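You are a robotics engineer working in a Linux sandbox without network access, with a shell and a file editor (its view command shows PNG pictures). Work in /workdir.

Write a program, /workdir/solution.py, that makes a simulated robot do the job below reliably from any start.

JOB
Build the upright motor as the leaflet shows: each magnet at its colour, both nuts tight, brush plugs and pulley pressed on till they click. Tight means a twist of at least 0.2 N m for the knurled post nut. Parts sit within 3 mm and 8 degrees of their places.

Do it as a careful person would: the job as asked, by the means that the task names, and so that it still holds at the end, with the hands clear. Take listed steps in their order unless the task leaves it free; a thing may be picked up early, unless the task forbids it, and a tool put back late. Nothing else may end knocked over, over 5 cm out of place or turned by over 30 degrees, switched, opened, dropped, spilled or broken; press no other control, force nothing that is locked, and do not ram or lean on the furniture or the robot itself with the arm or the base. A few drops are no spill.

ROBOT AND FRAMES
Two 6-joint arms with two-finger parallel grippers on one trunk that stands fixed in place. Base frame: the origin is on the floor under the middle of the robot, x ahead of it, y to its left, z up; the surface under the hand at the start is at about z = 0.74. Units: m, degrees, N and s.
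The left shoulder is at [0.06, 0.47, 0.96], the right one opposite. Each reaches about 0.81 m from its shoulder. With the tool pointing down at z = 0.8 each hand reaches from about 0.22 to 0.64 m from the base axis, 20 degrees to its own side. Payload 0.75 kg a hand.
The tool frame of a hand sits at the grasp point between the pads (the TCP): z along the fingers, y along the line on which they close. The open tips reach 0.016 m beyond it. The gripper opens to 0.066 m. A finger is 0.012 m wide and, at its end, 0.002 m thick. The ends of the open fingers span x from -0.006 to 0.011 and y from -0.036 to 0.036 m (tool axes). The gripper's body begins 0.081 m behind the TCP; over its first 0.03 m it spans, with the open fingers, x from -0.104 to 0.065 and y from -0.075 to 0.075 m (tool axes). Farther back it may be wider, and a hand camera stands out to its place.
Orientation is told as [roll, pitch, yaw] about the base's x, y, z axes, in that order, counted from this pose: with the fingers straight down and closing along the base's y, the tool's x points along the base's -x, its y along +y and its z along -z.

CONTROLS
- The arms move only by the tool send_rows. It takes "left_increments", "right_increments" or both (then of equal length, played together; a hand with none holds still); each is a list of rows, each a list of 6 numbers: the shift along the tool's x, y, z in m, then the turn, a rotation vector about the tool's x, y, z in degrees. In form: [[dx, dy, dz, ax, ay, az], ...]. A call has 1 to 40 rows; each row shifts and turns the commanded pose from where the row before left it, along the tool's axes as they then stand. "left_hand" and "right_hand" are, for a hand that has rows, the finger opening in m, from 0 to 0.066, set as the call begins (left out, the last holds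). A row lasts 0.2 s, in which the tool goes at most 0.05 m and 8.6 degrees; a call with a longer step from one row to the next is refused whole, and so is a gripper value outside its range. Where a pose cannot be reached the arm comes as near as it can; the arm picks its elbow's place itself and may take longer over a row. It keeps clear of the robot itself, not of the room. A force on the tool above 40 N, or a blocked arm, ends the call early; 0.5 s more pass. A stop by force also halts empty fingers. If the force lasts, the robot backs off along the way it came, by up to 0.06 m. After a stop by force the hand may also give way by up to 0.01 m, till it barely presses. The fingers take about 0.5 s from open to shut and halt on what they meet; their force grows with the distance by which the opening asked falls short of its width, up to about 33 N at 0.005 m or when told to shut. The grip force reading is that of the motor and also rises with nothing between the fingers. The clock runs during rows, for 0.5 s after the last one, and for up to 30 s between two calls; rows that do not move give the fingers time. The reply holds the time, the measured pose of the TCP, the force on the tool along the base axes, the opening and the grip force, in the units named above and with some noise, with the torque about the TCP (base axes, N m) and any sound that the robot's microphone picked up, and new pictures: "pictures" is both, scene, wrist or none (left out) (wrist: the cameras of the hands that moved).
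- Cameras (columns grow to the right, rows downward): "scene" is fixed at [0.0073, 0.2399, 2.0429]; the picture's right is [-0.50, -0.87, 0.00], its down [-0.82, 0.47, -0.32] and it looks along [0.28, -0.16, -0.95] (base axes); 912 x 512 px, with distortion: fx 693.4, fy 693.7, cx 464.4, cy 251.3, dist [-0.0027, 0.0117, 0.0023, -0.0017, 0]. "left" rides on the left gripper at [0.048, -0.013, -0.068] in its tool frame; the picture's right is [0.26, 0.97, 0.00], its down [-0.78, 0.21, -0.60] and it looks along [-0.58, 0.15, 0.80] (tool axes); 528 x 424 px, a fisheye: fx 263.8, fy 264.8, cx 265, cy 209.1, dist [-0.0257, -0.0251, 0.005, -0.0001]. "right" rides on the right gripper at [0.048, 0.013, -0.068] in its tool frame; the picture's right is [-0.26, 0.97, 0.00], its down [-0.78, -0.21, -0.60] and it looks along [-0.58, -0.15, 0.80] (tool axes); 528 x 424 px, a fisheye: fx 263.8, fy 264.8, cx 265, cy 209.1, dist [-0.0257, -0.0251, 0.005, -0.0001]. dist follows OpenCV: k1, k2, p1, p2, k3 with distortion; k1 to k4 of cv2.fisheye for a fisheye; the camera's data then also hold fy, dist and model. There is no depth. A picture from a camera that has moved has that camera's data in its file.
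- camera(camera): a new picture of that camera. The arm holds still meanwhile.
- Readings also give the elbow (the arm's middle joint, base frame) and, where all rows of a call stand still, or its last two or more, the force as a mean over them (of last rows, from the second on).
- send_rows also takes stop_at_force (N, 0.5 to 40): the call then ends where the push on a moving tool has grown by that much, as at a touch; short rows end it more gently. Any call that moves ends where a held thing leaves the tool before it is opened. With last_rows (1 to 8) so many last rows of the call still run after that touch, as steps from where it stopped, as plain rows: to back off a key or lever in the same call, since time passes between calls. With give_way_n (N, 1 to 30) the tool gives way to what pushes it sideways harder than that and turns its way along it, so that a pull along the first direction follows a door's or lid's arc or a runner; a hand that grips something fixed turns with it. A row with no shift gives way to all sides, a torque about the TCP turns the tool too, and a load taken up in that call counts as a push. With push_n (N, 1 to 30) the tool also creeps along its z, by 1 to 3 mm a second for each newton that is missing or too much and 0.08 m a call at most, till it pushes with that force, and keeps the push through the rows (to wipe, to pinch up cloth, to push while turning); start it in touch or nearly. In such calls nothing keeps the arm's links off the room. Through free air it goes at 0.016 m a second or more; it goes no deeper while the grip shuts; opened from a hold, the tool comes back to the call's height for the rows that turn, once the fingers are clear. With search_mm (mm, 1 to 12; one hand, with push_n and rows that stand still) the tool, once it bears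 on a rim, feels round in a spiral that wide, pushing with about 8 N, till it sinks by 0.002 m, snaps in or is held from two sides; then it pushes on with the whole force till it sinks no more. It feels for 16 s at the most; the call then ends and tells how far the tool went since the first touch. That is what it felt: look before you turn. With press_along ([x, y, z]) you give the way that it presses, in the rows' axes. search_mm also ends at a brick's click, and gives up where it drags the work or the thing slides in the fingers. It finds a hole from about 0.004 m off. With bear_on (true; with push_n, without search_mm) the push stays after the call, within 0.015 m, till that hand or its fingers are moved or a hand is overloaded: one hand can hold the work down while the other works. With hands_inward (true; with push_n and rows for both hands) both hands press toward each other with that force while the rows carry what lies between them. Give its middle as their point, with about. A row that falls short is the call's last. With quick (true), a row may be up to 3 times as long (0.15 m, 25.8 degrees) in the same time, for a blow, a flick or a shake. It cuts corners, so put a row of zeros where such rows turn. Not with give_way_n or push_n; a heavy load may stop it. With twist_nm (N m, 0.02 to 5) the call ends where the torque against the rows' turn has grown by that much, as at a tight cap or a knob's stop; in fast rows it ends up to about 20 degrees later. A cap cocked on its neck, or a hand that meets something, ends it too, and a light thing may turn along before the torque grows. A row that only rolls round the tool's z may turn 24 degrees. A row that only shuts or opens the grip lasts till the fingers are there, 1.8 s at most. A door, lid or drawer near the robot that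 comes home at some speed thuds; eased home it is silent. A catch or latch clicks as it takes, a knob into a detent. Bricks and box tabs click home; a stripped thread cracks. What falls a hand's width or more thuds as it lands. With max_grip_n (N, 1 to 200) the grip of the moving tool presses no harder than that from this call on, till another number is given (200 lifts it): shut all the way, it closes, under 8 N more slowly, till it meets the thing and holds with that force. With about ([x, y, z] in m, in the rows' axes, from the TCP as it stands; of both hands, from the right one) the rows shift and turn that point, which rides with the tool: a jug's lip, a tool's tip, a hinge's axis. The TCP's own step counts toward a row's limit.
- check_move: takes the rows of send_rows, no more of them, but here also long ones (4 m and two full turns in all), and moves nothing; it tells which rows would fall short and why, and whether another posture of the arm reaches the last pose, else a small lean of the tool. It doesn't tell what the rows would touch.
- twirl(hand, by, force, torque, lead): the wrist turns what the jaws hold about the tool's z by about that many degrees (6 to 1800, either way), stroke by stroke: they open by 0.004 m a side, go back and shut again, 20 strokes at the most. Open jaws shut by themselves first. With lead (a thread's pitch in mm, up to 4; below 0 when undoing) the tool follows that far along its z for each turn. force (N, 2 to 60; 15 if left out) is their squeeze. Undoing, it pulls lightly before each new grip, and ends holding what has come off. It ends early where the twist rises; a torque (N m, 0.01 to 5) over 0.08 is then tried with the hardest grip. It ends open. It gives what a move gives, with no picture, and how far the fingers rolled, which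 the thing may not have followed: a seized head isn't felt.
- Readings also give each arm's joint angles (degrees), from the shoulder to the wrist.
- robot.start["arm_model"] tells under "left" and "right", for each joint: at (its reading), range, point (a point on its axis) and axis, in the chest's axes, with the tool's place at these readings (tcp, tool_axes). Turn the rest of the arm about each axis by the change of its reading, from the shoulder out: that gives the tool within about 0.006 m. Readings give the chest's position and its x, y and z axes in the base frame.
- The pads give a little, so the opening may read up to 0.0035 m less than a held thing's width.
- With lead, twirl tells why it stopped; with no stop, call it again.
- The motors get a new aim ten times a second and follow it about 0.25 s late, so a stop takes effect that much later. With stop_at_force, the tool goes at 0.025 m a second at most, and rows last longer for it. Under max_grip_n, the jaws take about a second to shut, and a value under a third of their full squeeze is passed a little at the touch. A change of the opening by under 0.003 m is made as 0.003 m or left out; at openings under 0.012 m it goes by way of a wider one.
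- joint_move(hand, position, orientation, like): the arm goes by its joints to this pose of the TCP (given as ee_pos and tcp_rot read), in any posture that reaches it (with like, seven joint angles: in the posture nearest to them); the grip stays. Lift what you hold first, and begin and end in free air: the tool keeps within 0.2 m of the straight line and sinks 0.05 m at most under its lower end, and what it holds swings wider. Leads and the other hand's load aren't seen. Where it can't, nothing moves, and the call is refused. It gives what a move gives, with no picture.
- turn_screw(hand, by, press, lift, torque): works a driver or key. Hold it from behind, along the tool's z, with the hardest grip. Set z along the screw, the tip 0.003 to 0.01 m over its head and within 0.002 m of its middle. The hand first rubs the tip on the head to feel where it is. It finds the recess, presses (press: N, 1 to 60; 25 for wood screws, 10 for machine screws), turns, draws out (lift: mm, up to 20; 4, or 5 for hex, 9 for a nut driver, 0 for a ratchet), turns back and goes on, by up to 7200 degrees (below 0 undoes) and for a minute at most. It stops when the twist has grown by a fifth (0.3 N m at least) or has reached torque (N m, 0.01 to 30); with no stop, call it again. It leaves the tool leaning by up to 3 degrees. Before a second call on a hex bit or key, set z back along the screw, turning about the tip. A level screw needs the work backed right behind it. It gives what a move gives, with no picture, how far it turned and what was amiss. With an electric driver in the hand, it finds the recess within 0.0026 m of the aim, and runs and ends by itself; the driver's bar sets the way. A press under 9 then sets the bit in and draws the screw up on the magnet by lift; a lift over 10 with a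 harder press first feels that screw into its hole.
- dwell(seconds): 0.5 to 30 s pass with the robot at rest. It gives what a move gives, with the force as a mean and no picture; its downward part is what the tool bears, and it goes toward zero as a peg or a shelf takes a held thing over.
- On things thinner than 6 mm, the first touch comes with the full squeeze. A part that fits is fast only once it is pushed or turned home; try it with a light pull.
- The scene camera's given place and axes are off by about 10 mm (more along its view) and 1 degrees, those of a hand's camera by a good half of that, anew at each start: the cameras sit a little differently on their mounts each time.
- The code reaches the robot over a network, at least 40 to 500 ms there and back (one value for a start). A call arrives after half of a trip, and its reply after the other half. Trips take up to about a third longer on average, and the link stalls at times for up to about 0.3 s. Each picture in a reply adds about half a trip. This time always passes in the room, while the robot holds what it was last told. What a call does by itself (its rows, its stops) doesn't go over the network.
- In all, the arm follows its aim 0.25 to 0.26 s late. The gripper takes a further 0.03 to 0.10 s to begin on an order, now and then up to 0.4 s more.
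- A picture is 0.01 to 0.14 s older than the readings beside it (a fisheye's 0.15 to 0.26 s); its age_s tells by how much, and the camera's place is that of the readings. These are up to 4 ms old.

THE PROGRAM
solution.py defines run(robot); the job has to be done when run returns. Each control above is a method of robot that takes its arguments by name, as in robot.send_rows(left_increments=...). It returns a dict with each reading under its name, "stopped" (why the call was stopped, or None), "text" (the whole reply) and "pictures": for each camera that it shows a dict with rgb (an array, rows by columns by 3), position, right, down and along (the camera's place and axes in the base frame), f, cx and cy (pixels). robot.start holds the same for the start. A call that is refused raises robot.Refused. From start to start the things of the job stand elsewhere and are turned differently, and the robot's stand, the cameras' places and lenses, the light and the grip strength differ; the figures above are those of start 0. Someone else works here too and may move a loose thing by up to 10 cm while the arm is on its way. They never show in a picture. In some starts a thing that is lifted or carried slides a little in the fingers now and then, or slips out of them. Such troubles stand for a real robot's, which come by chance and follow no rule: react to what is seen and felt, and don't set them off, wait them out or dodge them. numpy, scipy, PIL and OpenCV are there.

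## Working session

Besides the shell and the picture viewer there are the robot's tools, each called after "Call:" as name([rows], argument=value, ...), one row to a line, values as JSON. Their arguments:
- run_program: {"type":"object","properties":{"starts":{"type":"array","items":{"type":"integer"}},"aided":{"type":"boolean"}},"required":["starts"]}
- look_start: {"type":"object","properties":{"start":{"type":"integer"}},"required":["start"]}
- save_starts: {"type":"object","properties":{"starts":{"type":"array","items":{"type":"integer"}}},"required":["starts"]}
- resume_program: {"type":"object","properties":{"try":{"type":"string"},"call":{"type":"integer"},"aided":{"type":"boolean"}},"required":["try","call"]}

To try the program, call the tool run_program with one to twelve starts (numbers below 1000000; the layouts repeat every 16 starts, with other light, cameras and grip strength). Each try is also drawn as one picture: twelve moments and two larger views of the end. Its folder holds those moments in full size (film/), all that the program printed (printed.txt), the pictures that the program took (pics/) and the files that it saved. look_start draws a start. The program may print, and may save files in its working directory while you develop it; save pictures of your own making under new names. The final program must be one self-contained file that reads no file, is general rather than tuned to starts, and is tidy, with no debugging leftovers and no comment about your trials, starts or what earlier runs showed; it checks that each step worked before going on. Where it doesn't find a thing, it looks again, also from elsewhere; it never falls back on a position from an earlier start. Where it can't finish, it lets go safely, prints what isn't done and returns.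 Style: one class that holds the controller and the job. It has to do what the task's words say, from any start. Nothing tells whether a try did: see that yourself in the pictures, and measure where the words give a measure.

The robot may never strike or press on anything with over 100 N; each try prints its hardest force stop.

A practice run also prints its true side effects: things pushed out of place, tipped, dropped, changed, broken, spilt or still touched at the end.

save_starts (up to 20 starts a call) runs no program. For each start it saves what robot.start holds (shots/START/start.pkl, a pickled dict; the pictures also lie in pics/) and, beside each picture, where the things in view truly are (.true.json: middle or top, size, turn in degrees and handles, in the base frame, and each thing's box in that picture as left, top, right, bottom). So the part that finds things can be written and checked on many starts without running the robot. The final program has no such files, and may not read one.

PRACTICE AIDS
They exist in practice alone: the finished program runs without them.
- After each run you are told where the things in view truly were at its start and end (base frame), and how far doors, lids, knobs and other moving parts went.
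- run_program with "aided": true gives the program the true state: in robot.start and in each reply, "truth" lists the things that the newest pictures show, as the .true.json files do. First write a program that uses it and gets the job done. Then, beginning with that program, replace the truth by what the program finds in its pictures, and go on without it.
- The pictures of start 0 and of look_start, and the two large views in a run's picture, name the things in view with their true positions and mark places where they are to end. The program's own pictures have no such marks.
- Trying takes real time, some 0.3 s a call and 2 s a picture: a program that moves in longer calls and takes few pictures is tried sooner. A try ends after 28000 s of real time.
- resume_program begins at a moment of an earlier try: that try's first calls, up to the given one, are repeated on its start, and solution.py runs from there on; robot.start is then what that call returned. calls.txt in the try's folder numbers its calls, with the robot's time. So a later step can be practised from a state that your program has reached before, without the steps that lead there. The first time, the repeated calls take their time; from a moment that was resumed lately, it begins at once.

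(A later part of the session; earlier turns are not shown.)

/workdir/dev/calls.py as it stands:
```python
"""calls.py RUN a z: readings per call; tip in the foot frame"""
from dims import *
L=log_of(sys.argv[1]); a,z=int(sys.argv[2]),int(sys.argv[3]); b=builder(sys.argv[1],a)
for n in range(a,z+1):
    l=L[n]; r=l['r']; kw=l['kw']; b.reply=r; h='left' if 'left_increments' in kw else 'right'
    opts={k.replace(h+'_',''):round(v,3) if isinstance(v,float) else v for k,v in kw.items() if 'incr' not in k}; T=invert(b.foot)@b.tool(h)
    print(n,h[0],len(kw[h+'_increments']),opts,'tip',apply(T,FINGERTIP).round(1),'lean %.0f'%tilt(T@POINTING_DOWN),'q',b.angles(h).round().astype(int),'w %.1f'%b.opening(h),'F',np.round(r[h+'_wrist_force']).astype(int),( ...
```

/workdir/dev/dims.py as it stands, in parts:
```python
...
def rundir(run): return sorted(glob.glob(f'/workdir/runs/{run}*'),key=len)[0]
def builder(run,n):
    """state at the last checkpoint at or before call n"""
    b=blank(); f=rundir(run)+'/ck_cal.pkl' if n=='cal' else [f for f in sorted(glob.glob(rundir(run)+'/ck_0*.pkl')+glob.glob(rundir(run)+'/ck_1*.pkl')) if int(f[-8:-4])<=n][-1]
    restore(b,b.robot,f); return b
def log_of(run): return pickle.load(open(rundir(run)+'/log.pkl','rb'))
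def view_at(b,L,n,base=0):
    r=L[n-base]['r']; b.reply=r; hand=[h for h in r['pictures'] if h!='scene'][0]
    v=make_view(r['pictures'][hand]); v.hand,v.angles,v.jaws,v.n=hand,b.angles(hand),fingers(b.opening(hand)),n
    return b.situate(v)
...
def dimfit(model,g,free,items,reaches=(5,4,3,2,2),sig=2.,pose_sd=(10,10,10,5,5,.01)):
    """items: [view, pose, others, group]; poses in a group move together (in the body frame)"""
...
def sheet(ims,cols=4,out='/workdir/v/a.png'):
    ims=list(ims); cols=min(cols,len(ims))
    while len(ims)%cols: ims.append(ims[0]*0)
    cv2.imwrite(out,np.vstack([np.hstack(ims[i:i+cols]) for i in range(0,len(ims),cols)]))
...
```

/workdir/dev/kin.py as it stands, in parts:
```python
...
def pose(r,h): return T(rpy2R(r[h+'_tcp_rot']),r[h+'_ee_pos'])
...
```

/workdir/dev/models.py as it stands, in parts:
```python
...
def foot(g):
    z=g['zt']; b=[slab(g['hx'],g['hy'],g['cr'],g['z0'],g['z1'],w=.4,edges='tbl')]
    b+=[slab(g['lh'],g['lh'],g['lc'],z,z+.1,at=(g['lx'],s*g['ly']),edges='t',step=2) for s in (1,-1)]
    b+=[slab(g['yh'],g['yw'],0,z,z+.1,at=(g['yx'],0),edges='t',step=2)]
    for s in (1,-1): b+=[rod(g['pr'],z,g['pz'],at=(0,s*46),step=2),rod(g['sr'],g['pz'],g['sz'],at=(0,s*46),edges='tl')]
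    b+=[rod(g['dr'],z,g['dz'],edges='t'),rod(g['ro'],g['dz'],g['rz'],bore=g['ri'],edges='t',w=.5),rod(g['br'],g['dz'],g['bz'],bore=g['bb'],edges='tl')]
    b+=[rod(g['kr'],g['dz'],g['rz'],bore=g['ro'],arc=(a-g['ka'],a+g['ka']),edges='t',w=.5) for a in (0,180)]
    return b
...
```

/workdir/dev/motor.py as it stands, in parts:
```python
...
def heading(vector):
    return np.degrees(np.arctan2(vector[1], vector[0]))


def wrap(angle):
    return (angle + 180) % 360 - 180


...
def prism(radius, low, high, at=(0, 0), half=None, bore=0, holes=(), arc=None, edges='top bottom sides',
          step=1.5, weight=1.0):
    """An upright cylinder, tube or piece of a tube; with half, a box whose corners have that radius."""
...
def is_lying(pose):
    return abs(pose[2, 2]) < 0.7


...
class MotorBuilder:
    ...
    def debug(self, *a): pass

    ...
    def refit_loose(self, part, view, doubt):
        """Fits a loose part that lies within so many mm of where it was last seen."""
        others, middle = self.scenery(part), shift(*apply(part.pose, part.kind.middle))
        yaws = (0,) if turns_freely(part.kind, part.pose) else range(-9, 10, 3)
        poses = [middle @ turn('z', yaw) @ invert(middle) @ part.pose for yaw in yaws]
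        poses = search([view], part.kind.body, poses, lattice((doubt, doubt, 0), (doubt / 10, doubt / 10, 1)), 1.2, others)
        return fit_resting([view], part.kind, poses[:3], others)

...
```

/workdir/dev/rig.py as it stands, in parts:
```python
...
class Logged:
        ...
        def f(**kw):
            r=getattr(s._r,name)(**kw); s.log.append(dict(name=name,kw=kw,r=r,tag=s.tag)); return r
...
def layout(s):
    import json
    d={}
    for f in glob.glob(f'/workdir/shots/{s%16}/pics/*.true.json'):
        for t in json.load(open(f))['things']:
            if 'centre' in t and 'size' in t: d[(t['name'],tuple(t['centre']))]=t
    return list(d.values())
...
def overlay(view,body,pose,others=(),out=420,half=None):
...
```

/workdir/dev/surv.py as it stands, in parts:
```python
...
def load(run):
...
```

```bash
cd /workdir && cat > dev/g <<'EOF'
#!/bin/bash
# g RUN a z [pattern]: debug lines between calls a and z
awk -v a=$2 -v z=$3 '$1>=a && $1<=z' /workdir/runs/$1/debug.txt | grep -v "neighbour\|calibrate" | grep -E "${4:-.}" | sed 's/  */ /g; s/\[ /[/g; s/ \]/]/g; s/stopped in row//; s/; the commanded pose.*//' | cut -c1-${W:-150}
EOF
chmod +x dev/g; dev/g 030_start1 0 175 | grep -v spotted | tail -75
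```

```text
77 held sup 0.92 n 102 [-0.19 -0.05 0.11 0.17 -0.21 0.16] loose [-0.26 0.12 1.2] slide -0.57
80 held sup 0.91 n 104 [-0.02 -0.07 0.09 -0.47 0.54 0.42] loose [-0.09 0.16 1.28] slide -0.77
80 foot sup 0.79 n 467 [-1. -0.64 -0.44 -0.05 0.08 -0.25]
80 host sup 0.79 n 120 ring [0.27 1.26 -0.51 -0. -0. -0.]
84 held sup 0.85 n 103 [-0.08 0.03 0.09 0.23 0.17 -0.5] loose [-0.12 0.2 1.03] slide -0.54
84 foot sup 0.83 n 465 [0.03 -0.1 0.26 -0.01 0. -0.04]
84 host sup 0.76 n 122 ring [0.21 1.26 -0.66 -0. -0. -0.]
85 dry [0.42 -1.28 6.68]
86 peck 46.49 [0. 0.] [0.02 -0.98 -5.25] [1.3, -1.1, 2.5] 35.4
87 lower 26.29 [-1.57 -1.9 0.1] [1.6, -1.8, 1.3]
88 dry [-2.07 -0.91 1.84]
89 peck 23.29 [0. 0.] [-0.36 -1.61 -0.39] [-1.4, 1.7, 6.7] 35.4
90 peck 23.29 [0. 0.3] [0.6 0.77 -0.38] [-2.3, 3.7, 7.0] 35.4
91 peck 23.29 [-0.3 0.3] [-0.82 1.24 -5.92] [1.7, -0.4, 3.9] 35.4
92 lower 14.09 [0.23 1.37 3.18] [-10.4, 10.9, 7.0]
95 foot sup 0.81 n 471 [-0.23 0.74 -0.05 -0.01 0. 0.01]
95 placed sup 0.71 n 86 [-0.46 -0.39 1.48 0.46 -0.63 0.83]
95 DONE red magnet t=273 [('red magne', [500, 29, 776], 91.0, 0), ('blue magn', [359, 124, 759], -163.0, 0), ('motor foo', [499, 11, 786], -90.0, 0)]
95 route blue magnet [('l', 1.2), ('l', 6.7)] 30.0 30.02 37.4
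98 rest sup 0.92 n 86 blue magnet [0.5 1.25 -0.05 -0. 0. -0.56]
100 rest sup 0.84 n 74 blue magnet [-0.49 0.07 -0.13 0. -0. -0.36]
101 at grasp [0.65 0.67 0.49 0.12 0.18 0.08]
102 shut 35.4 33.0
104 held sup 0.79 n 71 [0.07 0.89 4.82 -0.19 -0.36 0.54] loose [0.16 1.21 4.85] slide -4.85
107 held sup 0.69 n 96 [0.59 0.57 5.77 -1.51 5.62 -2.39] loose [0.6 1.22 5.71] slide -5.84
107 foot sup 0.74 n 387 [-0.14 -0.23 -0.19 0.01 -0.05 0.05]
107 host sup 0.74 n 76 ring [0.75 0.27 -0.36 -0. -0. -0.]
112 unsettled [-0.78 1.14 1.89 -0.29 0.23 -0.03]
113 held sup 0.81 n 95 [-0.21 -0.42 -3.37 1.81 2.84 -0.17] loose [-0.39 -1.4 -3.46] slide 3.42
113 foot sup 0.69 n 356 [0.2 0.07 -0.09 -0. 0.02 -0.1]
113 host sup 0.67 n 65 ring [0.85 0.39 -0.29 -0. 0. -0.]
118 unsettled [-2.46 0.49 1.46 -0.04 -0.25 -0.18]
119 held sup 0.65 n 79 [0.03 0.8 3.03 -0.99 -7.82 -3.01] loose [0.3 2.37 3.45] slide -3.03
119 foot sup 0.64 n 354 [1.07 -1.69 0.31 0. 0. -0.11]
119 host sup 0.82 n 89 ring [0.68 0.61 -0.34 -0. -0. -0.]
120 dry [-3.36 8.2 3.65]
121 peck 46.48 [0. 0.] [-2.01 3.57 -4.53] [-5.3, 6.2, 1.2] 35.0
122 lower 26.28 [1.18 1.32 -0.73] [-5.5, 5.5, 2.3]
123 dry [0.22 1.6 1.3]
124 peck 23.28 [0. 0.] [1.39 1.66 -3.78] [-4.8, 6.4, 1.8] 35.0
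125 lower 14.08 [-0.28 -0.06 0.76] [-8.2, 8.0, 2.4]
128 foot sup 0.69 n 428 [-0.93 1.79 -0.06 -0.01 0.03 0.2]
128 placed sup 0.54 n 67 [0.04 -0.03 -2.25 0.44 1.39 2.23]
131 foot sup 0.87 n 269 [-0.72 0.68 -0.59 0.02 -0.07 0.09]
131 placed sup 0.58 n 77 [-0.07 -0.04 -2.86 2.55 -1.62 -0.45]
131 DONE blue magnet t=381 [('red magne', [499, 29, 776], 90.0, 0), ('blue magn', [499, -5, 780], -83.0, 17), ('motor foo', [499, 11, 786], -90.0, 0)]
131 route armature [('l', 1.8), ('l', 3.5)] 35.0 35.0 36
133 rest sup 0.79 n 314 armature [0.19 0.62 0.02 0. -0. -0.]
136 rest sup 0.76 n 339 armature [0.37 0.18 -0.05 0. 0. -0.]
138 at grasp [1.49 0.42 0.23 0.02 0.12 -0.07]
139 shut 35.2 33.5
141 held sup 0.77 n 318 [-0.69 -0.09 0.32 0.14 -0.18 -0.56] loose [-0.71 -0.01 1.02] slide 0.71
144 held sup 0.79 n 311 [0.04 -0.02 0.18 -0.03 -0.03 0.09] loose [0.03 -0. 0.37] slide -0.05
144 foot sup 0.82 n 161 [0.83 -0.96 0.71 -0. -0. 0.12]
148 held sup 0.79 n 302 [-0.01 0.02 0.05 -0.01 0.07 -0.02] loose [-0.01 0.03 0.14] slide 0.0
148 foot sup 0.79 n 166 [0.07 -0.15 0.07 0. 0. -0.02]
149 dry [-0.67 -0.1 5.64]
150 peck 43.21 [0. 0.] [2.87 -4.7 6.19] [-0.5, 2.0, 7.6] 35.2
151 peck 43.21 [0. 0.] [-1.71 -2.71 5.52] [-1.9, 0.7, 7.8] 35.2
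152 peck 43.21 [0. 0.3] [-1.19 0.22 4.92] [-3.4, 1.9, 8.8] 35.2
153 peck 43.21 [0.3 0.3] [-0.55 -2.39 5.29] [-2.6, 0.8, 8.8] 35.2
154 peck 43.21 [0.3 0.6] [-0.5 1.94 4.66] [-5.1, 4.0, 10.7] 35.2
157 held sup 0.81 n 316 [-0. 0.03 0.06 -0.02 0.49 0.04] loose [0. 0.04 0.13] slide -0.01
157 foot sup 0.83 n 160 [-0.08 0.07 -0.16 -0. -0. -0.13]
161 held sup 0.80 n 304 [0.02 -0.02 -0.03 0.01 0.04 -0.02] loose [0.02 -0.02 -0.08] slide -0.02
161 foot sup 0.80 n 165 [0.04 0.02 0.14 0. -0. 0.18]
162 dry [0.41 0.11 6.57]
163 peck 43.19 [0. 0.] [2.6 -2.41 1.08] [-0.6, 0.2, 3.0] 35.2
164 peck 43.19 [0. 0.3] [0.59 -1.41 1.11] [0.3, -0.1, 3.5] 35.2
165 peck 43.19 [0. 1.2] [0.77 1.32 1.21] [1.1, -1.6, 3.5] 35.2
166 peck 43.19 [-0.6 0.9] [-0.17 1.24 0.61] [-0.3, -1.1, 3.5] 35.2
167 peck 43.19 [-0.6 -1.8] [0.79 -0.4 -1.21] [3.5, -1.9, 3.0] 35.2
168 peck 43.19 [-0.6 -2.7] [-1.01 -1.27 -2.03] [-0.4, -0.4, 3.7] 35.2
171 held sup 0.82 n 325 [-0.38 0.07 0.43 -0.39 -9.02 1.11] loose [-0.39 0.16 1.14] slide 0.36
171 foot sup 0.79 n 160 [-0.19 0.23 -0.02 0. 0.01 -0.1]
```

```bash
cd /workdir && cat show dev/pic.py; ./show 030_start1 0104_held 0107_held 0113_held 0119_held 0128_placed 0131_placed; ./py dev/calls.py 030_start1 102 127 | cut -c1-140
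```

```text
#!/usr/bin/env python3
"""show RUN pattern... : montage of dbg pictures into v/a.png"""
import sys,glob,cv2,numpy as np
run=sorted(glob.glob(f'/workdir/runs/{sys.argv[1]}*'),key=len)[0]; fs=[f for p in sys.argv[2:] for f in sorted(glob.glob(f'{run}/dbg/*{p}*'))] if not sys.argv[2].startswith('p:') else [f for p in sys.argv[2:] for f in sorted(glob.glob(f'{run}/pics/{p[2:]}*.png'))]
ims=[cv2.imread(f) if '/dbg/' in f else cv2.rotate(cv2.imread(f),cv2.ROTATE_180) for f in fs[:12]]; c=min(len(ims),4 if ims[0].shape[1]<500 else 3)
while len(ims)%c: ims.append(ims[0]*0)
cv2.imwrite('/workdir/v/a.png',np.vstack([np.hstack(ims[i:i+c]) for i in range(0,len(ims),c)]))
from dims import *
L=log_of(sys.argv[1]); ims=[]; half=int(os.environ.get('H',110))
for n in map(int,sys.argv[2:]):
    im=list(L[n]['r']['pictures'].values())[0]['rgb'][:,:,::-1]; im=cv2.rotate(im,cv2.ROTATE_180); cx,cy=[int(v) for v in os.environ.get('C','264,190').split(',')]
    im=cv2.resize((255*(im[max(cy-half,0):cy+half,max(cx-half,0):cx+half]/255.)**.7).astype(np.uint8),(440,440),interpolation=cv2.INTER_CUBIC); cv2.putText(im,str(n),(4,18),0,.6,(0,0,255),2); ims.append(im)
sheet(ims)
102 l 4 {'max_grip_n': 200, 'hand': 0.0} tip [-140.9  113.7   30.2] lean 30 q [-37  48  73 -24  80 -45] w 35.4 F [-3  1  3]  
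103 l 7 {} tip [-145.6  118.6   44.4] lean 31 q [-37  47  73 -23  83 -46] w 35.4 F [ 0  0 -4]  
104 l 1 {'pictures': 'wrist'} tip [-145.3  118.4   44.8] lean 31 q [-37  47  73 -24  83 -46] w 35.4 F [ 0  0 -5]  
105 l 37 {} tip [  4.4 -14.9 104.8] lean 31 q [ -39   56   44  -26   64 -121] w 35.4 F [ 2 -1  2]  
106 l 9 {'give_way_n': 30} tip [  0.9 -16.1  94.9] lean 31 q [ -39   56   45  -26   62 -121] w 35.4 F [0 1 2]  
107 l 1 {'pictures': 'wrist'} tip [  0.7 -16.1  94.5] lean 31 q [ -39   56   45  -26   62 -120] w 35.4 F [0 1 2]  
108 l 9 {'give_way_n': 30} tip [  2.1 -17.7  93.7] lean 26 q [ -40   60   37  -21   68 -123] w 35.4 F [ 3 -2  2]  
109 l 9 {'give_way_n': 30} tip [  2.8 -16.   93.7] lean 25 q [ -40   60   35  -20   70 -124] w 35.4 F [ 2 -1  2]  
110 l 9 {'give_way_n': 30} tip [  1.2 -16.   89.5] lean 25 q [ -40   60   36  -20   69 -124] w 35.4 F [ 3 -2  1]  
111 l 9 {'give_way_n': 30} tip [  2.1 -17.4  94.4] lean 25 q [ -40   60   35  -20   70 -124] w 35.4 F [ 2 -2  1]  
112 l 9 {'give_way_n': 30} tip [  0.9 -16.8  91. ] lean 25 q [ -40   60   36  -20   70 -124] w 35.4 F [ 3 -3  1]  
113 l 1 {'pictures': 'wrist'} tip [  0.8 -16.7  90.6] lean 25 q [ -40   60   36  -20   70 -124] w 35.4 F [ 1 -1  1]  
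114 l 9 {'give_way_n': 30} tip [  2.3 -16.1  91.1] lean 23 q [ -41   66   24  -18   78 -127] w 35.0 F [-4  3  1]  
115 l 9 {'give_way_n': 30} tip [  0.9 -15.5  87.7] lean 22 q [ -41   66   24  -18   78 -127] w 35.0 F [-8  8  1]  
116 l 9 {'give_way_n': 30} tip [  0.6 -16.3  89.1] lean 22 q [ -41   66   23  -18   79 -127] w 35.0 F [-9  8  1]  
117 l 9 {'give_way_n': 30} tip [  2.6 -18.2  92.8] lean 23 q [ -41   67   21  -18   80 -127] w 35.0 F [-2  2  2]  
118 l 9 {'give_way_n': 30} tip [  1.4 -14.7  87.2] lean 22 q [ -41   67   23  -17   79 -128] w 35.0 F [-7  6  1]  
119 l 1 {'pictures': 'wrist'} tip [  1.3 -14.9  87.2] lean 22 q [ -41   66   23  -17   79 -128] w 35.0 F [-7  6  1]  
120 l 9 {'give_way_n': 30} tip [  1.1 -15.2  87.6] lean 22 q [ -41   66   23  -17   79 -128] w 35.0 F [-6  6  0]  
121 l 9 {'give_way_n': 30} tip [  2.5 -19.1  79.8] lean 23 q [ -41   67   25  -18   76 -127] w 35.0 F [-5  6  1]  
122 l 7 {} tip [  3.8 -23.   63.5] lean 23 q [ -41   71   20  -18   77 -128] w 35.0 F [-6  6  2]  
123 l 9 {'give_way_n': 30} tip [  2.9 -22.8  62.4] lean 23 q [ -41   70   21  -18   77 -128] w 35.0 F [-7  6  2]  
124 l 9 {'give_way_n': 30} tip [  4.  -22.8  57.3] lean 23 q [ -41   71   20  -18   76 -128] w 35.0 F [-5  6  2]  
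125 l 3 {} tip [  3.  -21.7  52.7] lean 23 q [ -41   69   25  -18   73 -127] w 35.0 F [-8  8  2]  
126 l 4 {'hand': 0.063} tip [  2.6 -21.5  52.8] lean 23 q [ -41   69   25  -18   74 -127] w 63.8 F [-5  4  0]  
127 l 9 {} tip [ -7.2 -15.6  71.7] lean 22 q [ -41   63   33  -18   72 -126] w 63.8 F [ 12 -10  -2]  
```

View /workdir/v/a.png

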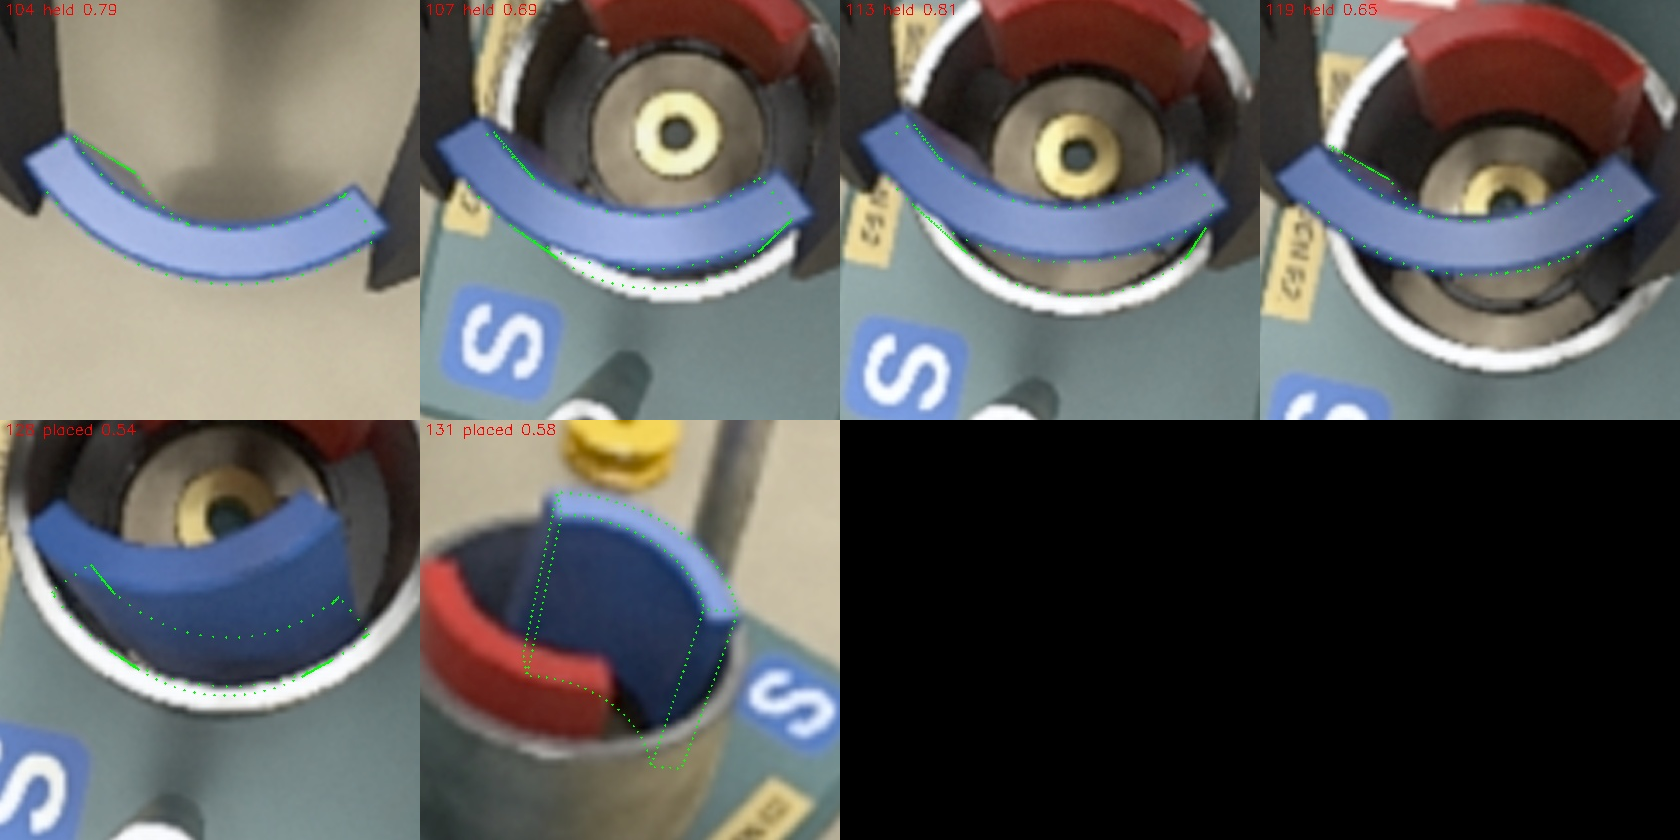

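```bash
cd /workdir && dev/g 030_start8 68 400 | grep -v "spotted.*\(plug\|nut\|collar\|pulley\|bridge\|armature\|block\|blue\)" | head -64
```

```text
68 foot sup 0.77 n 470 [0.27 0.02 0.16 0. -0.01 0.02]
68 placed sup 0.76 n 202 [-0.07 -0.87 -1.22 0.47 1.16 -0.]
68 DONE ring t=206 [('steel yok', [400, -40, 770], -135.0, 0), ('brown bea', [534, 100, 744], -73.0, 0), ('motor foo', [400, -40, 786], -90.0, 0)]
68 route red magnet [('l', 0.6), ('l', 2.5)] 10.0 10.01 37.4
71 rest sup 0.66 n 112 red magnet [-0.58 0.74 -0.07 -0. 0. -2.59]
74 rest sup 0.68 n 125 red magnet [0.13 0.61 -0.04 -0. -0. -1.67]
75 at grasp [1.16 0.25 0.77 -0.16 0.19 -0.58]
76 shut 35.3 33.1
78 held sup 0.78 n 107 [0.19 0.39 0.05 -1.88 -1.92 -2.12] loose [0.27 0.49 2.26] slide -0.81
83 held sup 0.79 n 108 [-0. -0.15 0.07 -0.27 -0.04 -0.44] loose [0.09 -0.11 2.02] slide -0.52
83 foot sup 0.80 n 323 [-0.26 -0.2 -0.52 0. 0. -0.14]
83 host sup 0.64 n 108 ring [0.02 -1.32 -0.26 0. 0. -0.]
85 held sup 0.76 n 109 [-0.05 -0.03 0.04 -0.54 0.49 -0.6] loose [0.02 -0.07 1.61] slide -0.35
85 foot sup 0.82 n 304 [0.02 0.1 0.15 0. 0.01 -0.05]
85 host sup 0.59 n 125 ring [-0.46 -1.02 -0.56 0.01 0. 0.]
86 dry [-0.68 0.85 4.55]
87 peck 45.98 [0. 0.] [-0.76 -0.96 -4.13] [-1.2, 1.3, 1.3] 35.3
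88 lower 25.78 [-2.13 -3.03 -1.89] [4.2, -5.5, 1.2]
89 dry [-0.92 0.51 0.5]
90 peck 22.78 [0. 0.] [1.26 -1.4 1.11] [2.0, -3.5, 7.7] 35.3
91 peck 22.78 [0. 0.3] [0.13 -0.5 0.81] [3.0, -3.8, 7.1] 35.3
92 peck 22.78 [0. 0.6] [-0.15 -0.15 0.75] [-1.3, 2.2, 5.3] 35.3
93 peck 22.78 [0. 1.2] [-0.57 0.35 0.76] [0.8, -2.8, 7.2] 34.9
94 peck 22.78 [0.3 1.5] [1.4 0.53 0.6] [3.9, -6.8, 8.9] 34.9
98 held sup 0.76 n 99 [-0.75 0.22 0.03 -2.74 -11.23 -2.27] loose [-0.66 0.34 2.71] slide 0.38
98 foot sup 0.81 n 361 [0.04 0.07 0.01 -0. 0.01 -0.03]
98 host sup 0.75 n 113 ring [-0.31 1.67 -0.38 -0.01 -0. -0.]
103 unsettled [6.63 -6.92 2.38 -0.11 -0.04 0.02]
104 held sup 0.83 n 95 [-0.87 0.31 0. -1.59 -6.42 -1.45] loose [-0.72 0.87 2.12] slide 0.4
104 foot sup 0.83 n 299 [-0.3 -0.07 -0.22 0.01 0. -0.01]
104 host sup 0.75 n 106 ring [-0.83 0.37 -0.51 0.01 -0.01 -0.]
109 stopped  4 (left hand): the held thing left the tool
110 MISHAP the red magnet is not between the fingers any more
119 spotted sup 0.35 n 362 red magnet -0.08 [-45.92 13.41 19.38] 0.0
119 spotted sup 0.50 n 314 red magnet 0.39 [-116.06 -52.55 5.68] 90.0
122 spot sup 0.84 n 319 right
146 spot sup 0.79 n 323 left
166 spotted sup 0.32 n 266 red magnet 0.09 [-176.62 273.74 19.47] 0.0
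166 spotted sup 0.51 n 527 red magnet 0.42 [-117.17 -50.55 5.64] 90.0
166 MISHAP the red magnet is nowhere to be seen
169 spot sup 0.84 n 334 right
193 spot sup 0.81 n 314 left
213 spotted sup 0.26 n 313 red magnet 0.17 [-208.42 -39.92 19.49] 0.0
213 spotted sup 0.58 n 511 red magnet 0.48 [-117.12 -50.79 5.34] 90.0
213 route red magnet [('r', 0.0), ('r', 0.4), ('r', 3.9), ('r', 5.2)] 0.0 0.0 37.4
217 rest sup 0.55 n 189 red magnet [0.18 2.61 0.37 -1.69 -0. -0.]
219 rest sup 0.44 n 191 red magnet [0.16 -0.44 -0.05 0.51 -0. -0.]
219 MISHAP the red magnet is not where it was
228 spotted sup 0.40 n 231 red magnet 0.11 [-208.82 -48.97 19.49] 0.0
228 spotted sup 0.59 n 467 red magnet 0.46 [-120.32 -49.61 5.88] 90.0
230 spot sup 0.85 n 335 right
254 spot sup 0.81 n 314 left
274 spotted sup 0.88 n 346 red magnet 0.16 [-92.1 162.63 19.06] 0.0
274 spotted sup 0.56 n 523 red magnet 0.48 [-117.1 -50.8 5.29] 90.0
274 MISHAP the red magnet is nowhere to be seen
277 spot sup 0.85 n 331 right
301 spot sup 0.80 n 316 left
321 spotted sup 0.90 n 344 red magnet 0.18 [-91.97 162.6 19.04] 0.0
321 spotted sup 0.57 n 527 red magnet 0.48 [-117.26 -50.76 5.39] 90.0
321 route red magnet [('r', 0.0), ('r', 0.4), ('r', 3.9), ('r', 5.2)] 0.0 0.0 37.4
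325 rest sup 0.54 n 189 red magnet [0.2 2.16 0.17 -1.43 -0. -0.]
325 MISHAP the red magnet is not where it was
334 spotted sup 0.26 n 71 red magnet 0.14 [-218.59 -178.58 19.5] 0.0
334 spotted sup 0.59 n 469 red magnet 0.46 [-120.61 -49.45 5.66] 90.0
```

```bash
cd /workdir && ./show 030_start8 0071_rest 0074_rest 0078_held 0085_held 0098_held 0104_held 0217_rest 0219_rest
```

```text
(no output)
```

View /workdir/v/a.png

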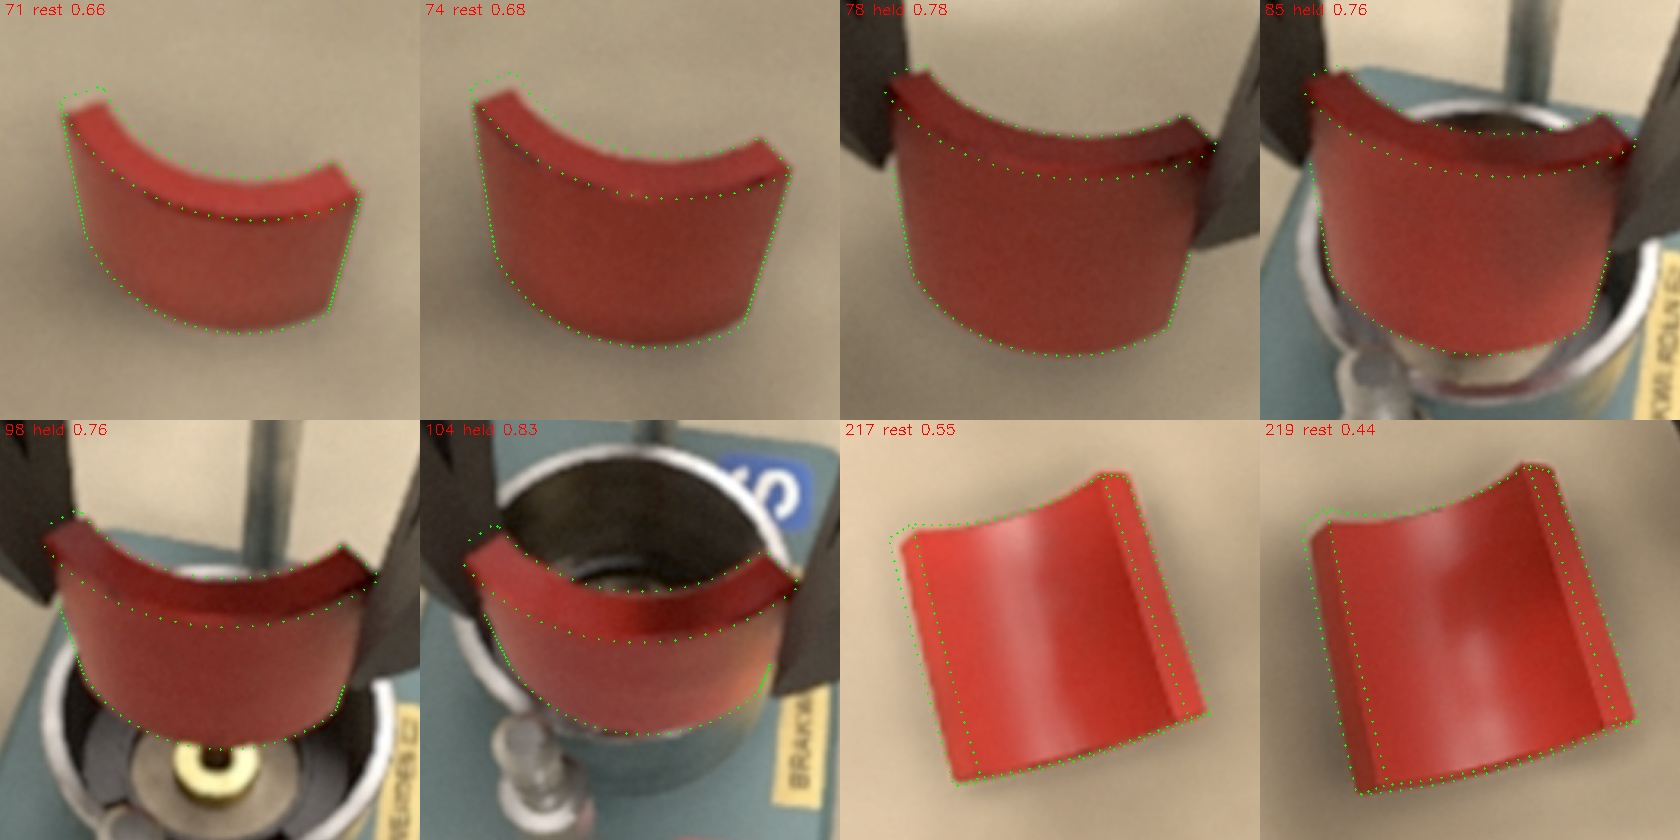

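```bash
cd /workdir && cat dev/dims.py; ./py - <<'EOF'
from rig import *
for s in (0,8):
    for t in layout(s):
        if t['centre'][0]<.7 and abs(t['centre'][1])<.3 and 'mailer' not in t['name']: print(s,t['name'],t['size'],t['centre'])
EOF
```

```text
"""offline: rebuild views from a run's log, fit model dimensions"""
from rig import *
from motor import *
import sys, motor
class Fake:
    def __init__(s,start): s.start=start
def blank(start=None):
    old=MotorBuilder.camera_mount; MotorBuilder.camera_mount=lambda s,h:shift(48,-13*HANDS[h],-68)
    b=MotorBuilder(Fake(start or pickle.load(open('/workdir/shots/0/start.pkl','rb')))); MotorBuilder.camera_mount=old; return b
def rundir(run): return sorted(glob.glob(f'/workdir/runs/{run}*'),key=len)[0]
def builder(run,n):
    """state at the last checkpoint at or before call n"""
    b=blank(); f=rundir(run)+'/ck_cal.pkl' if n=='cal' else [f for f in sorted(glob.glob(rundir(run)+'/ck_0*.pkl')+glob.glob(rundir(run)+'/ck_1*.pkl')) if int(f[-8:-4])<=n][-1]
    restore(b,b.robot,f); return b
def log_of(run): return pickle.load(open(rundir(run)+'/log.pkl','rb'))
def view_at(b,L,n,base=0):
    r=L[n-base]['r']; b.reply=r; hand=[h for h in r['pictures'] if h!='scene'][0]
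    v=make_view(r['pictures'][hand]); v.hand,v.angles,v.jaws,v.n=hand,b.angles(hand),fingers(b.opening(hand)),n
    return b.situate(v)
def talk(b): b.debug=lambda tag,view,body,found,info=None: print(tag,f"sup {found.support:.2f} n {found.seen:.0f}" if found else '',*([x if isinstance(x,(str,list,bool)) else np.round(x,2) for x in info] if isinstance(info,tuple) else [info]))
def dimfit(model,g,free,items,reaches=(5,4,3,2,2),sig=2.,pose_sd=(10,10,10,5,5,.01)):
    """items: [view, pose, others, group]; poses in a group move together (in the body frame)"""
    g0=dict(g); groups=sorted({it[3] for it in items}); nf=len(free)
    for reach in reaches:
        A=[];D=[];W=[]
        for v,M,others,grp in items:
            eye=apply(invert(M),v.camera[:3,3]); body=model(g); E=outline(body,eye)
            ok=~hidden(body,E[:,:3],eye)&in_sight(v,apply(M,E[:,:3]),others); i=np.flatnonzero(ok)
            P=apply(M,E[i,:3]); uv=project(v,P); al=(project(v,P+.05*E[i,3:6]@M[:3,:3].T)-uv)/.05; sc=length(al)+1e-9; n=al[:,::-1]*[1,-1]/sc[:,None]
            d,st=nearest_edges(v,uv,n,reach); J=np.zeros((len(i),nf+6*len(groups)))
            for a,key in enumerate(free):
                for e in (.002,-.002):
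                    E2=outline(model({**g,key:g[key]+e}),eye)
                    if len(E2)==len(E): J[:,a]=((project(v,apply(M,E2[i,:3]))-uv)*n).sum(1)/e; break
            k=nf+6*groups.index(grp)
            J[:,k:k+6]=np.stack([((project(v,apply(M@from_six(e),E[i,:3]))-uv)*n).sum(1)/1e-3 for e in np.eye(6)*1e-3],1)
            A.append(J);D.append(d);W.append(np.minimum(st,20)/20*E[i,6]*np.minimum(1,sc/1.5))
        A=np.vstack(A);d=np.concatenate(D);w0=np.concatenate(W);x=np.zeros(A.shape[1])
        pr=np.r_[np.full(nf,1/sig**2),np.tile(1/np.square(pose_sd),len(groups))]; b0=np.r_[[g0[k]-g[k] for k in free],np.zeros(6*len(groups))]
        for c in (reach,reach/2,reach/3,reach/4):
            w=w0/(1+((d-A@x)/c)**2); H=A.T@(A*w[:,None])+np.diag(pr); x=np.linalg.solve(H,A.T@(w*d)+pr*b0)
        for a,key in enumerate(free): g[key]+=x[a]
        for it in items: k=nf+6*groups.index(it[3]); it[1]=it[1]@from_six(x[k:k+6])
    sd=np.sqrt(np.diag(np.linalg.inv(H)))[:nf]*.5
    print('med res',np.median(np.abs(d-A@x)[w0>0]).round(3),{k:f'{g[k]:.2f}±{s:.2f}' for k,s in zip(free,sd)})
def sheet(ims,cols=4,out='/workdir/v/a.png'):
    ims=list(ims); cols=min(cols,len(ims))
    while len(ims)%cols: ims.append(ims[0]*0)
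    cv2.imwrite(out,np.vstack([np.hstack(ims[i:i+cols]) for i in range(0,len(ims),cols)]))
def crop(view,centre,half,out=500,gamma=.75):
    c=project(view,np.array(centre,float)); s=out/2/half
    im=cv2.warpAffine(view.lens['rgb'][:,:,::-1],np.array([[-s,0,out/2+s*c[0]],[0,-s,out/2+s*c[1]]]),(out,out),flags=cv2.INTER_CUBIC)
    return (255*(im/255.)**gamma).astype(np.uint8)
0 steel yoke ring [0.058, 0.058, 0.032] [0.431, 0.235, 0.756]
0 red magnet [0.012, 0.037, 0.039] [0.285, 0.132, 0.759]
0 blue magnet [0.012, 0.037, 0.039] [0.29, 0.217, 0.759]
0 copper armature [0.036, 0.036, 0.098] [0.4, -0.154, 0.789]
0 white thrust collar [0.015, 0.015, 0.008] [0.383, -0.1, 0.744]
0 brown bearing bridge [0.116, 0.028, 0.008] [0.582, 0.254, 0.744]
0 knurled post nut [0.025, 0.025, 0.013] [0.24, -0.024, 0.746]
0 knurled post nut [0.025, 0.025, 0.013] [0.289, -0.122, 0.746]
0 black brush plug [0.013, 0.013, 0.031] [0.552, 0.074, 0.746]
0 black brush plug [0.013, 0.013, 0.031] [0.405, -0.055, 0.746]
0 yellow drive pulley [0.028, 0.028, 0.012] [0.454, -0.106, 0.746]
0 motor foot [0.13, 0.09, 0.092] [0.4, 0.06, 0.786]
0 drilled parts block [0.124, 0.05, 0.022] [0.535, -0.04, 0.751]
8 steel yoke ring [0.058, 0.058, 0.032] [0.409, 0.143, 0.756]
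8 red magnet [0.012, 0.037, 0.039] [0.318, 0.187, 0.759]
8 blue magnet [0.012, 0.037, 0.039] [0.29, 0.12, 0.759]
8 copper armature [0.036, 0.036, 0.098] [0.326, -0.274, 0.789]
8 white thrust collar [0.015, 0.015, 0.008] [0.319, -0.211, 0.744]
8 brown bearing bridge [0.116, 0.028, 0.008] [0.534, 0.1, 0.744]
8 knurled post nut [0.025, 0.025, 0.013] [0.273, -0.207, 0.746]
8 knurled post nut [0.025, 0.025, 0.013] [0.255, -0.136, 0.746]
8 black brush plug [0.013, 0.013, 0.031] [0.46, 0.052, 0.746]
8 black brush plug [0.013, 0.013, 0.031] [0.451, -0.183, 0.746]
8 yellow drive pulley [0.028, 0.028, 0.012] [0.384, -0.23, 0.746]
8 motor foot [0.13, 0.09, 0.092] [0.4, -0.04, 0.786]
8 drilled parts block [0.124, 0.05, 0.022] [0.535, -0.14, 0.751]
```

```bash
cd /workdir && ls -la runs/030_start*/log.pkl | awk '{print $5/1e6,$9}'; cat > /tmp/m.py <<'EOF'
from dims import *
import re
items=[]
for run in ['028_start0','028_start1','028_start13','028_start19','030_start1','030_start5','030_start8','030_start10','030_start12']:
    L=log_of(run); lines=open(rundir(run)+'/debug.txt').read().split('\n')
    for name in ('red magnet','blue magnet'):
        ns=[int(l.split()[0]) for l in lines if ' rest sup' in l and name in l][:2]
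        if len(ns)<2: continue
        b=builder(run,ns[0]); p=b.parts[name]
        if is_lying(p.pose): continue
        t=[t for t in L[ns[1]]['r']['truth'] if name in t['name']][0]
        for n in ns:
            v=view_at(b,L,n); f=b.refit_loose(p,v,8); v.maps={}
            items.append([v,f.pose,[],(run,name,n),t['yaw'],heading(b.foot[:2,0])])
    del L
pickle.dump(items,open('/tmp/mag_items.pkl','wb')); print(len(items))
EOF
./py /tmp/m.py; cat > /tmp/m2.py <<'EOF'
from dims import *
items=pickle.load(open('/tmp/mag_items.pkl','rb')); truthy=[it[4]+it[5] for it in items]; it4=[it[:4] for it in items]
def yaw(): 
    e=np.array([wrap(heading(it[1][:2,0])-t) for it,t in zip(it4,truthy)]); print('yaw err',e.round(1),e.std().round(2))
yaw()
g=dict(r=25.4,b=19.8,h=39,a=47.5,z=0.)
model=lambda g:[prism(g['r'],g['z'],g['h'],bore=g['b'],arc=(-g['a'],g['a']))]
dimfit(model,g,['r','b','h','a'],it4,pose_sd=(10,10,.3,.05,.05,5),reaches=(5,4,3,3,2,2,2)); yaw()
sheet([overlay(it[0],model(g),it[1]) for it in it4[1::3][:12]])
EOF
./py /tmp/m2.py
```

```text
73.985 runs/030_start1/log.pkl
99.8571 runs/030_start10/log.pkl
42.1836 runs/030_start12/log.pkl
88.2386 runs/030_start5/log.pkl
112.265 runs/030_start8/log.pkl
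28
yaw err [-1.3 -0.8 -0.8 -0.8 -0.9 -1.6  0.  -0.4  0.6  0.4 -0.7 -0.4 -0.5 -0.9 -1.1 -1.4 -1.4 -2.7 -3.4 -4.8 -2.1 -1.7 -0.5  0.  -0.6 -0.4  2.8  2. ] 1.42
med res 0.192 {'r': '25.11±0.05', 'b': '19.73±0.06', 'h': '38.54±0.05', 'a': '47.18±0.13'}
yaw err [-0.1 -0.  -0.6 -0.8 -0.4 -0.6  0.6  0.2  0.7  0.6 -0.6 -0.5 -0.9 -0.6  0.2  0.2 -0.1 -0.7 -0.3 -0.1 -1.1 -0.6  0.4  0.4 -0.2 -0.3  0.5 -0.5] 0.49
```

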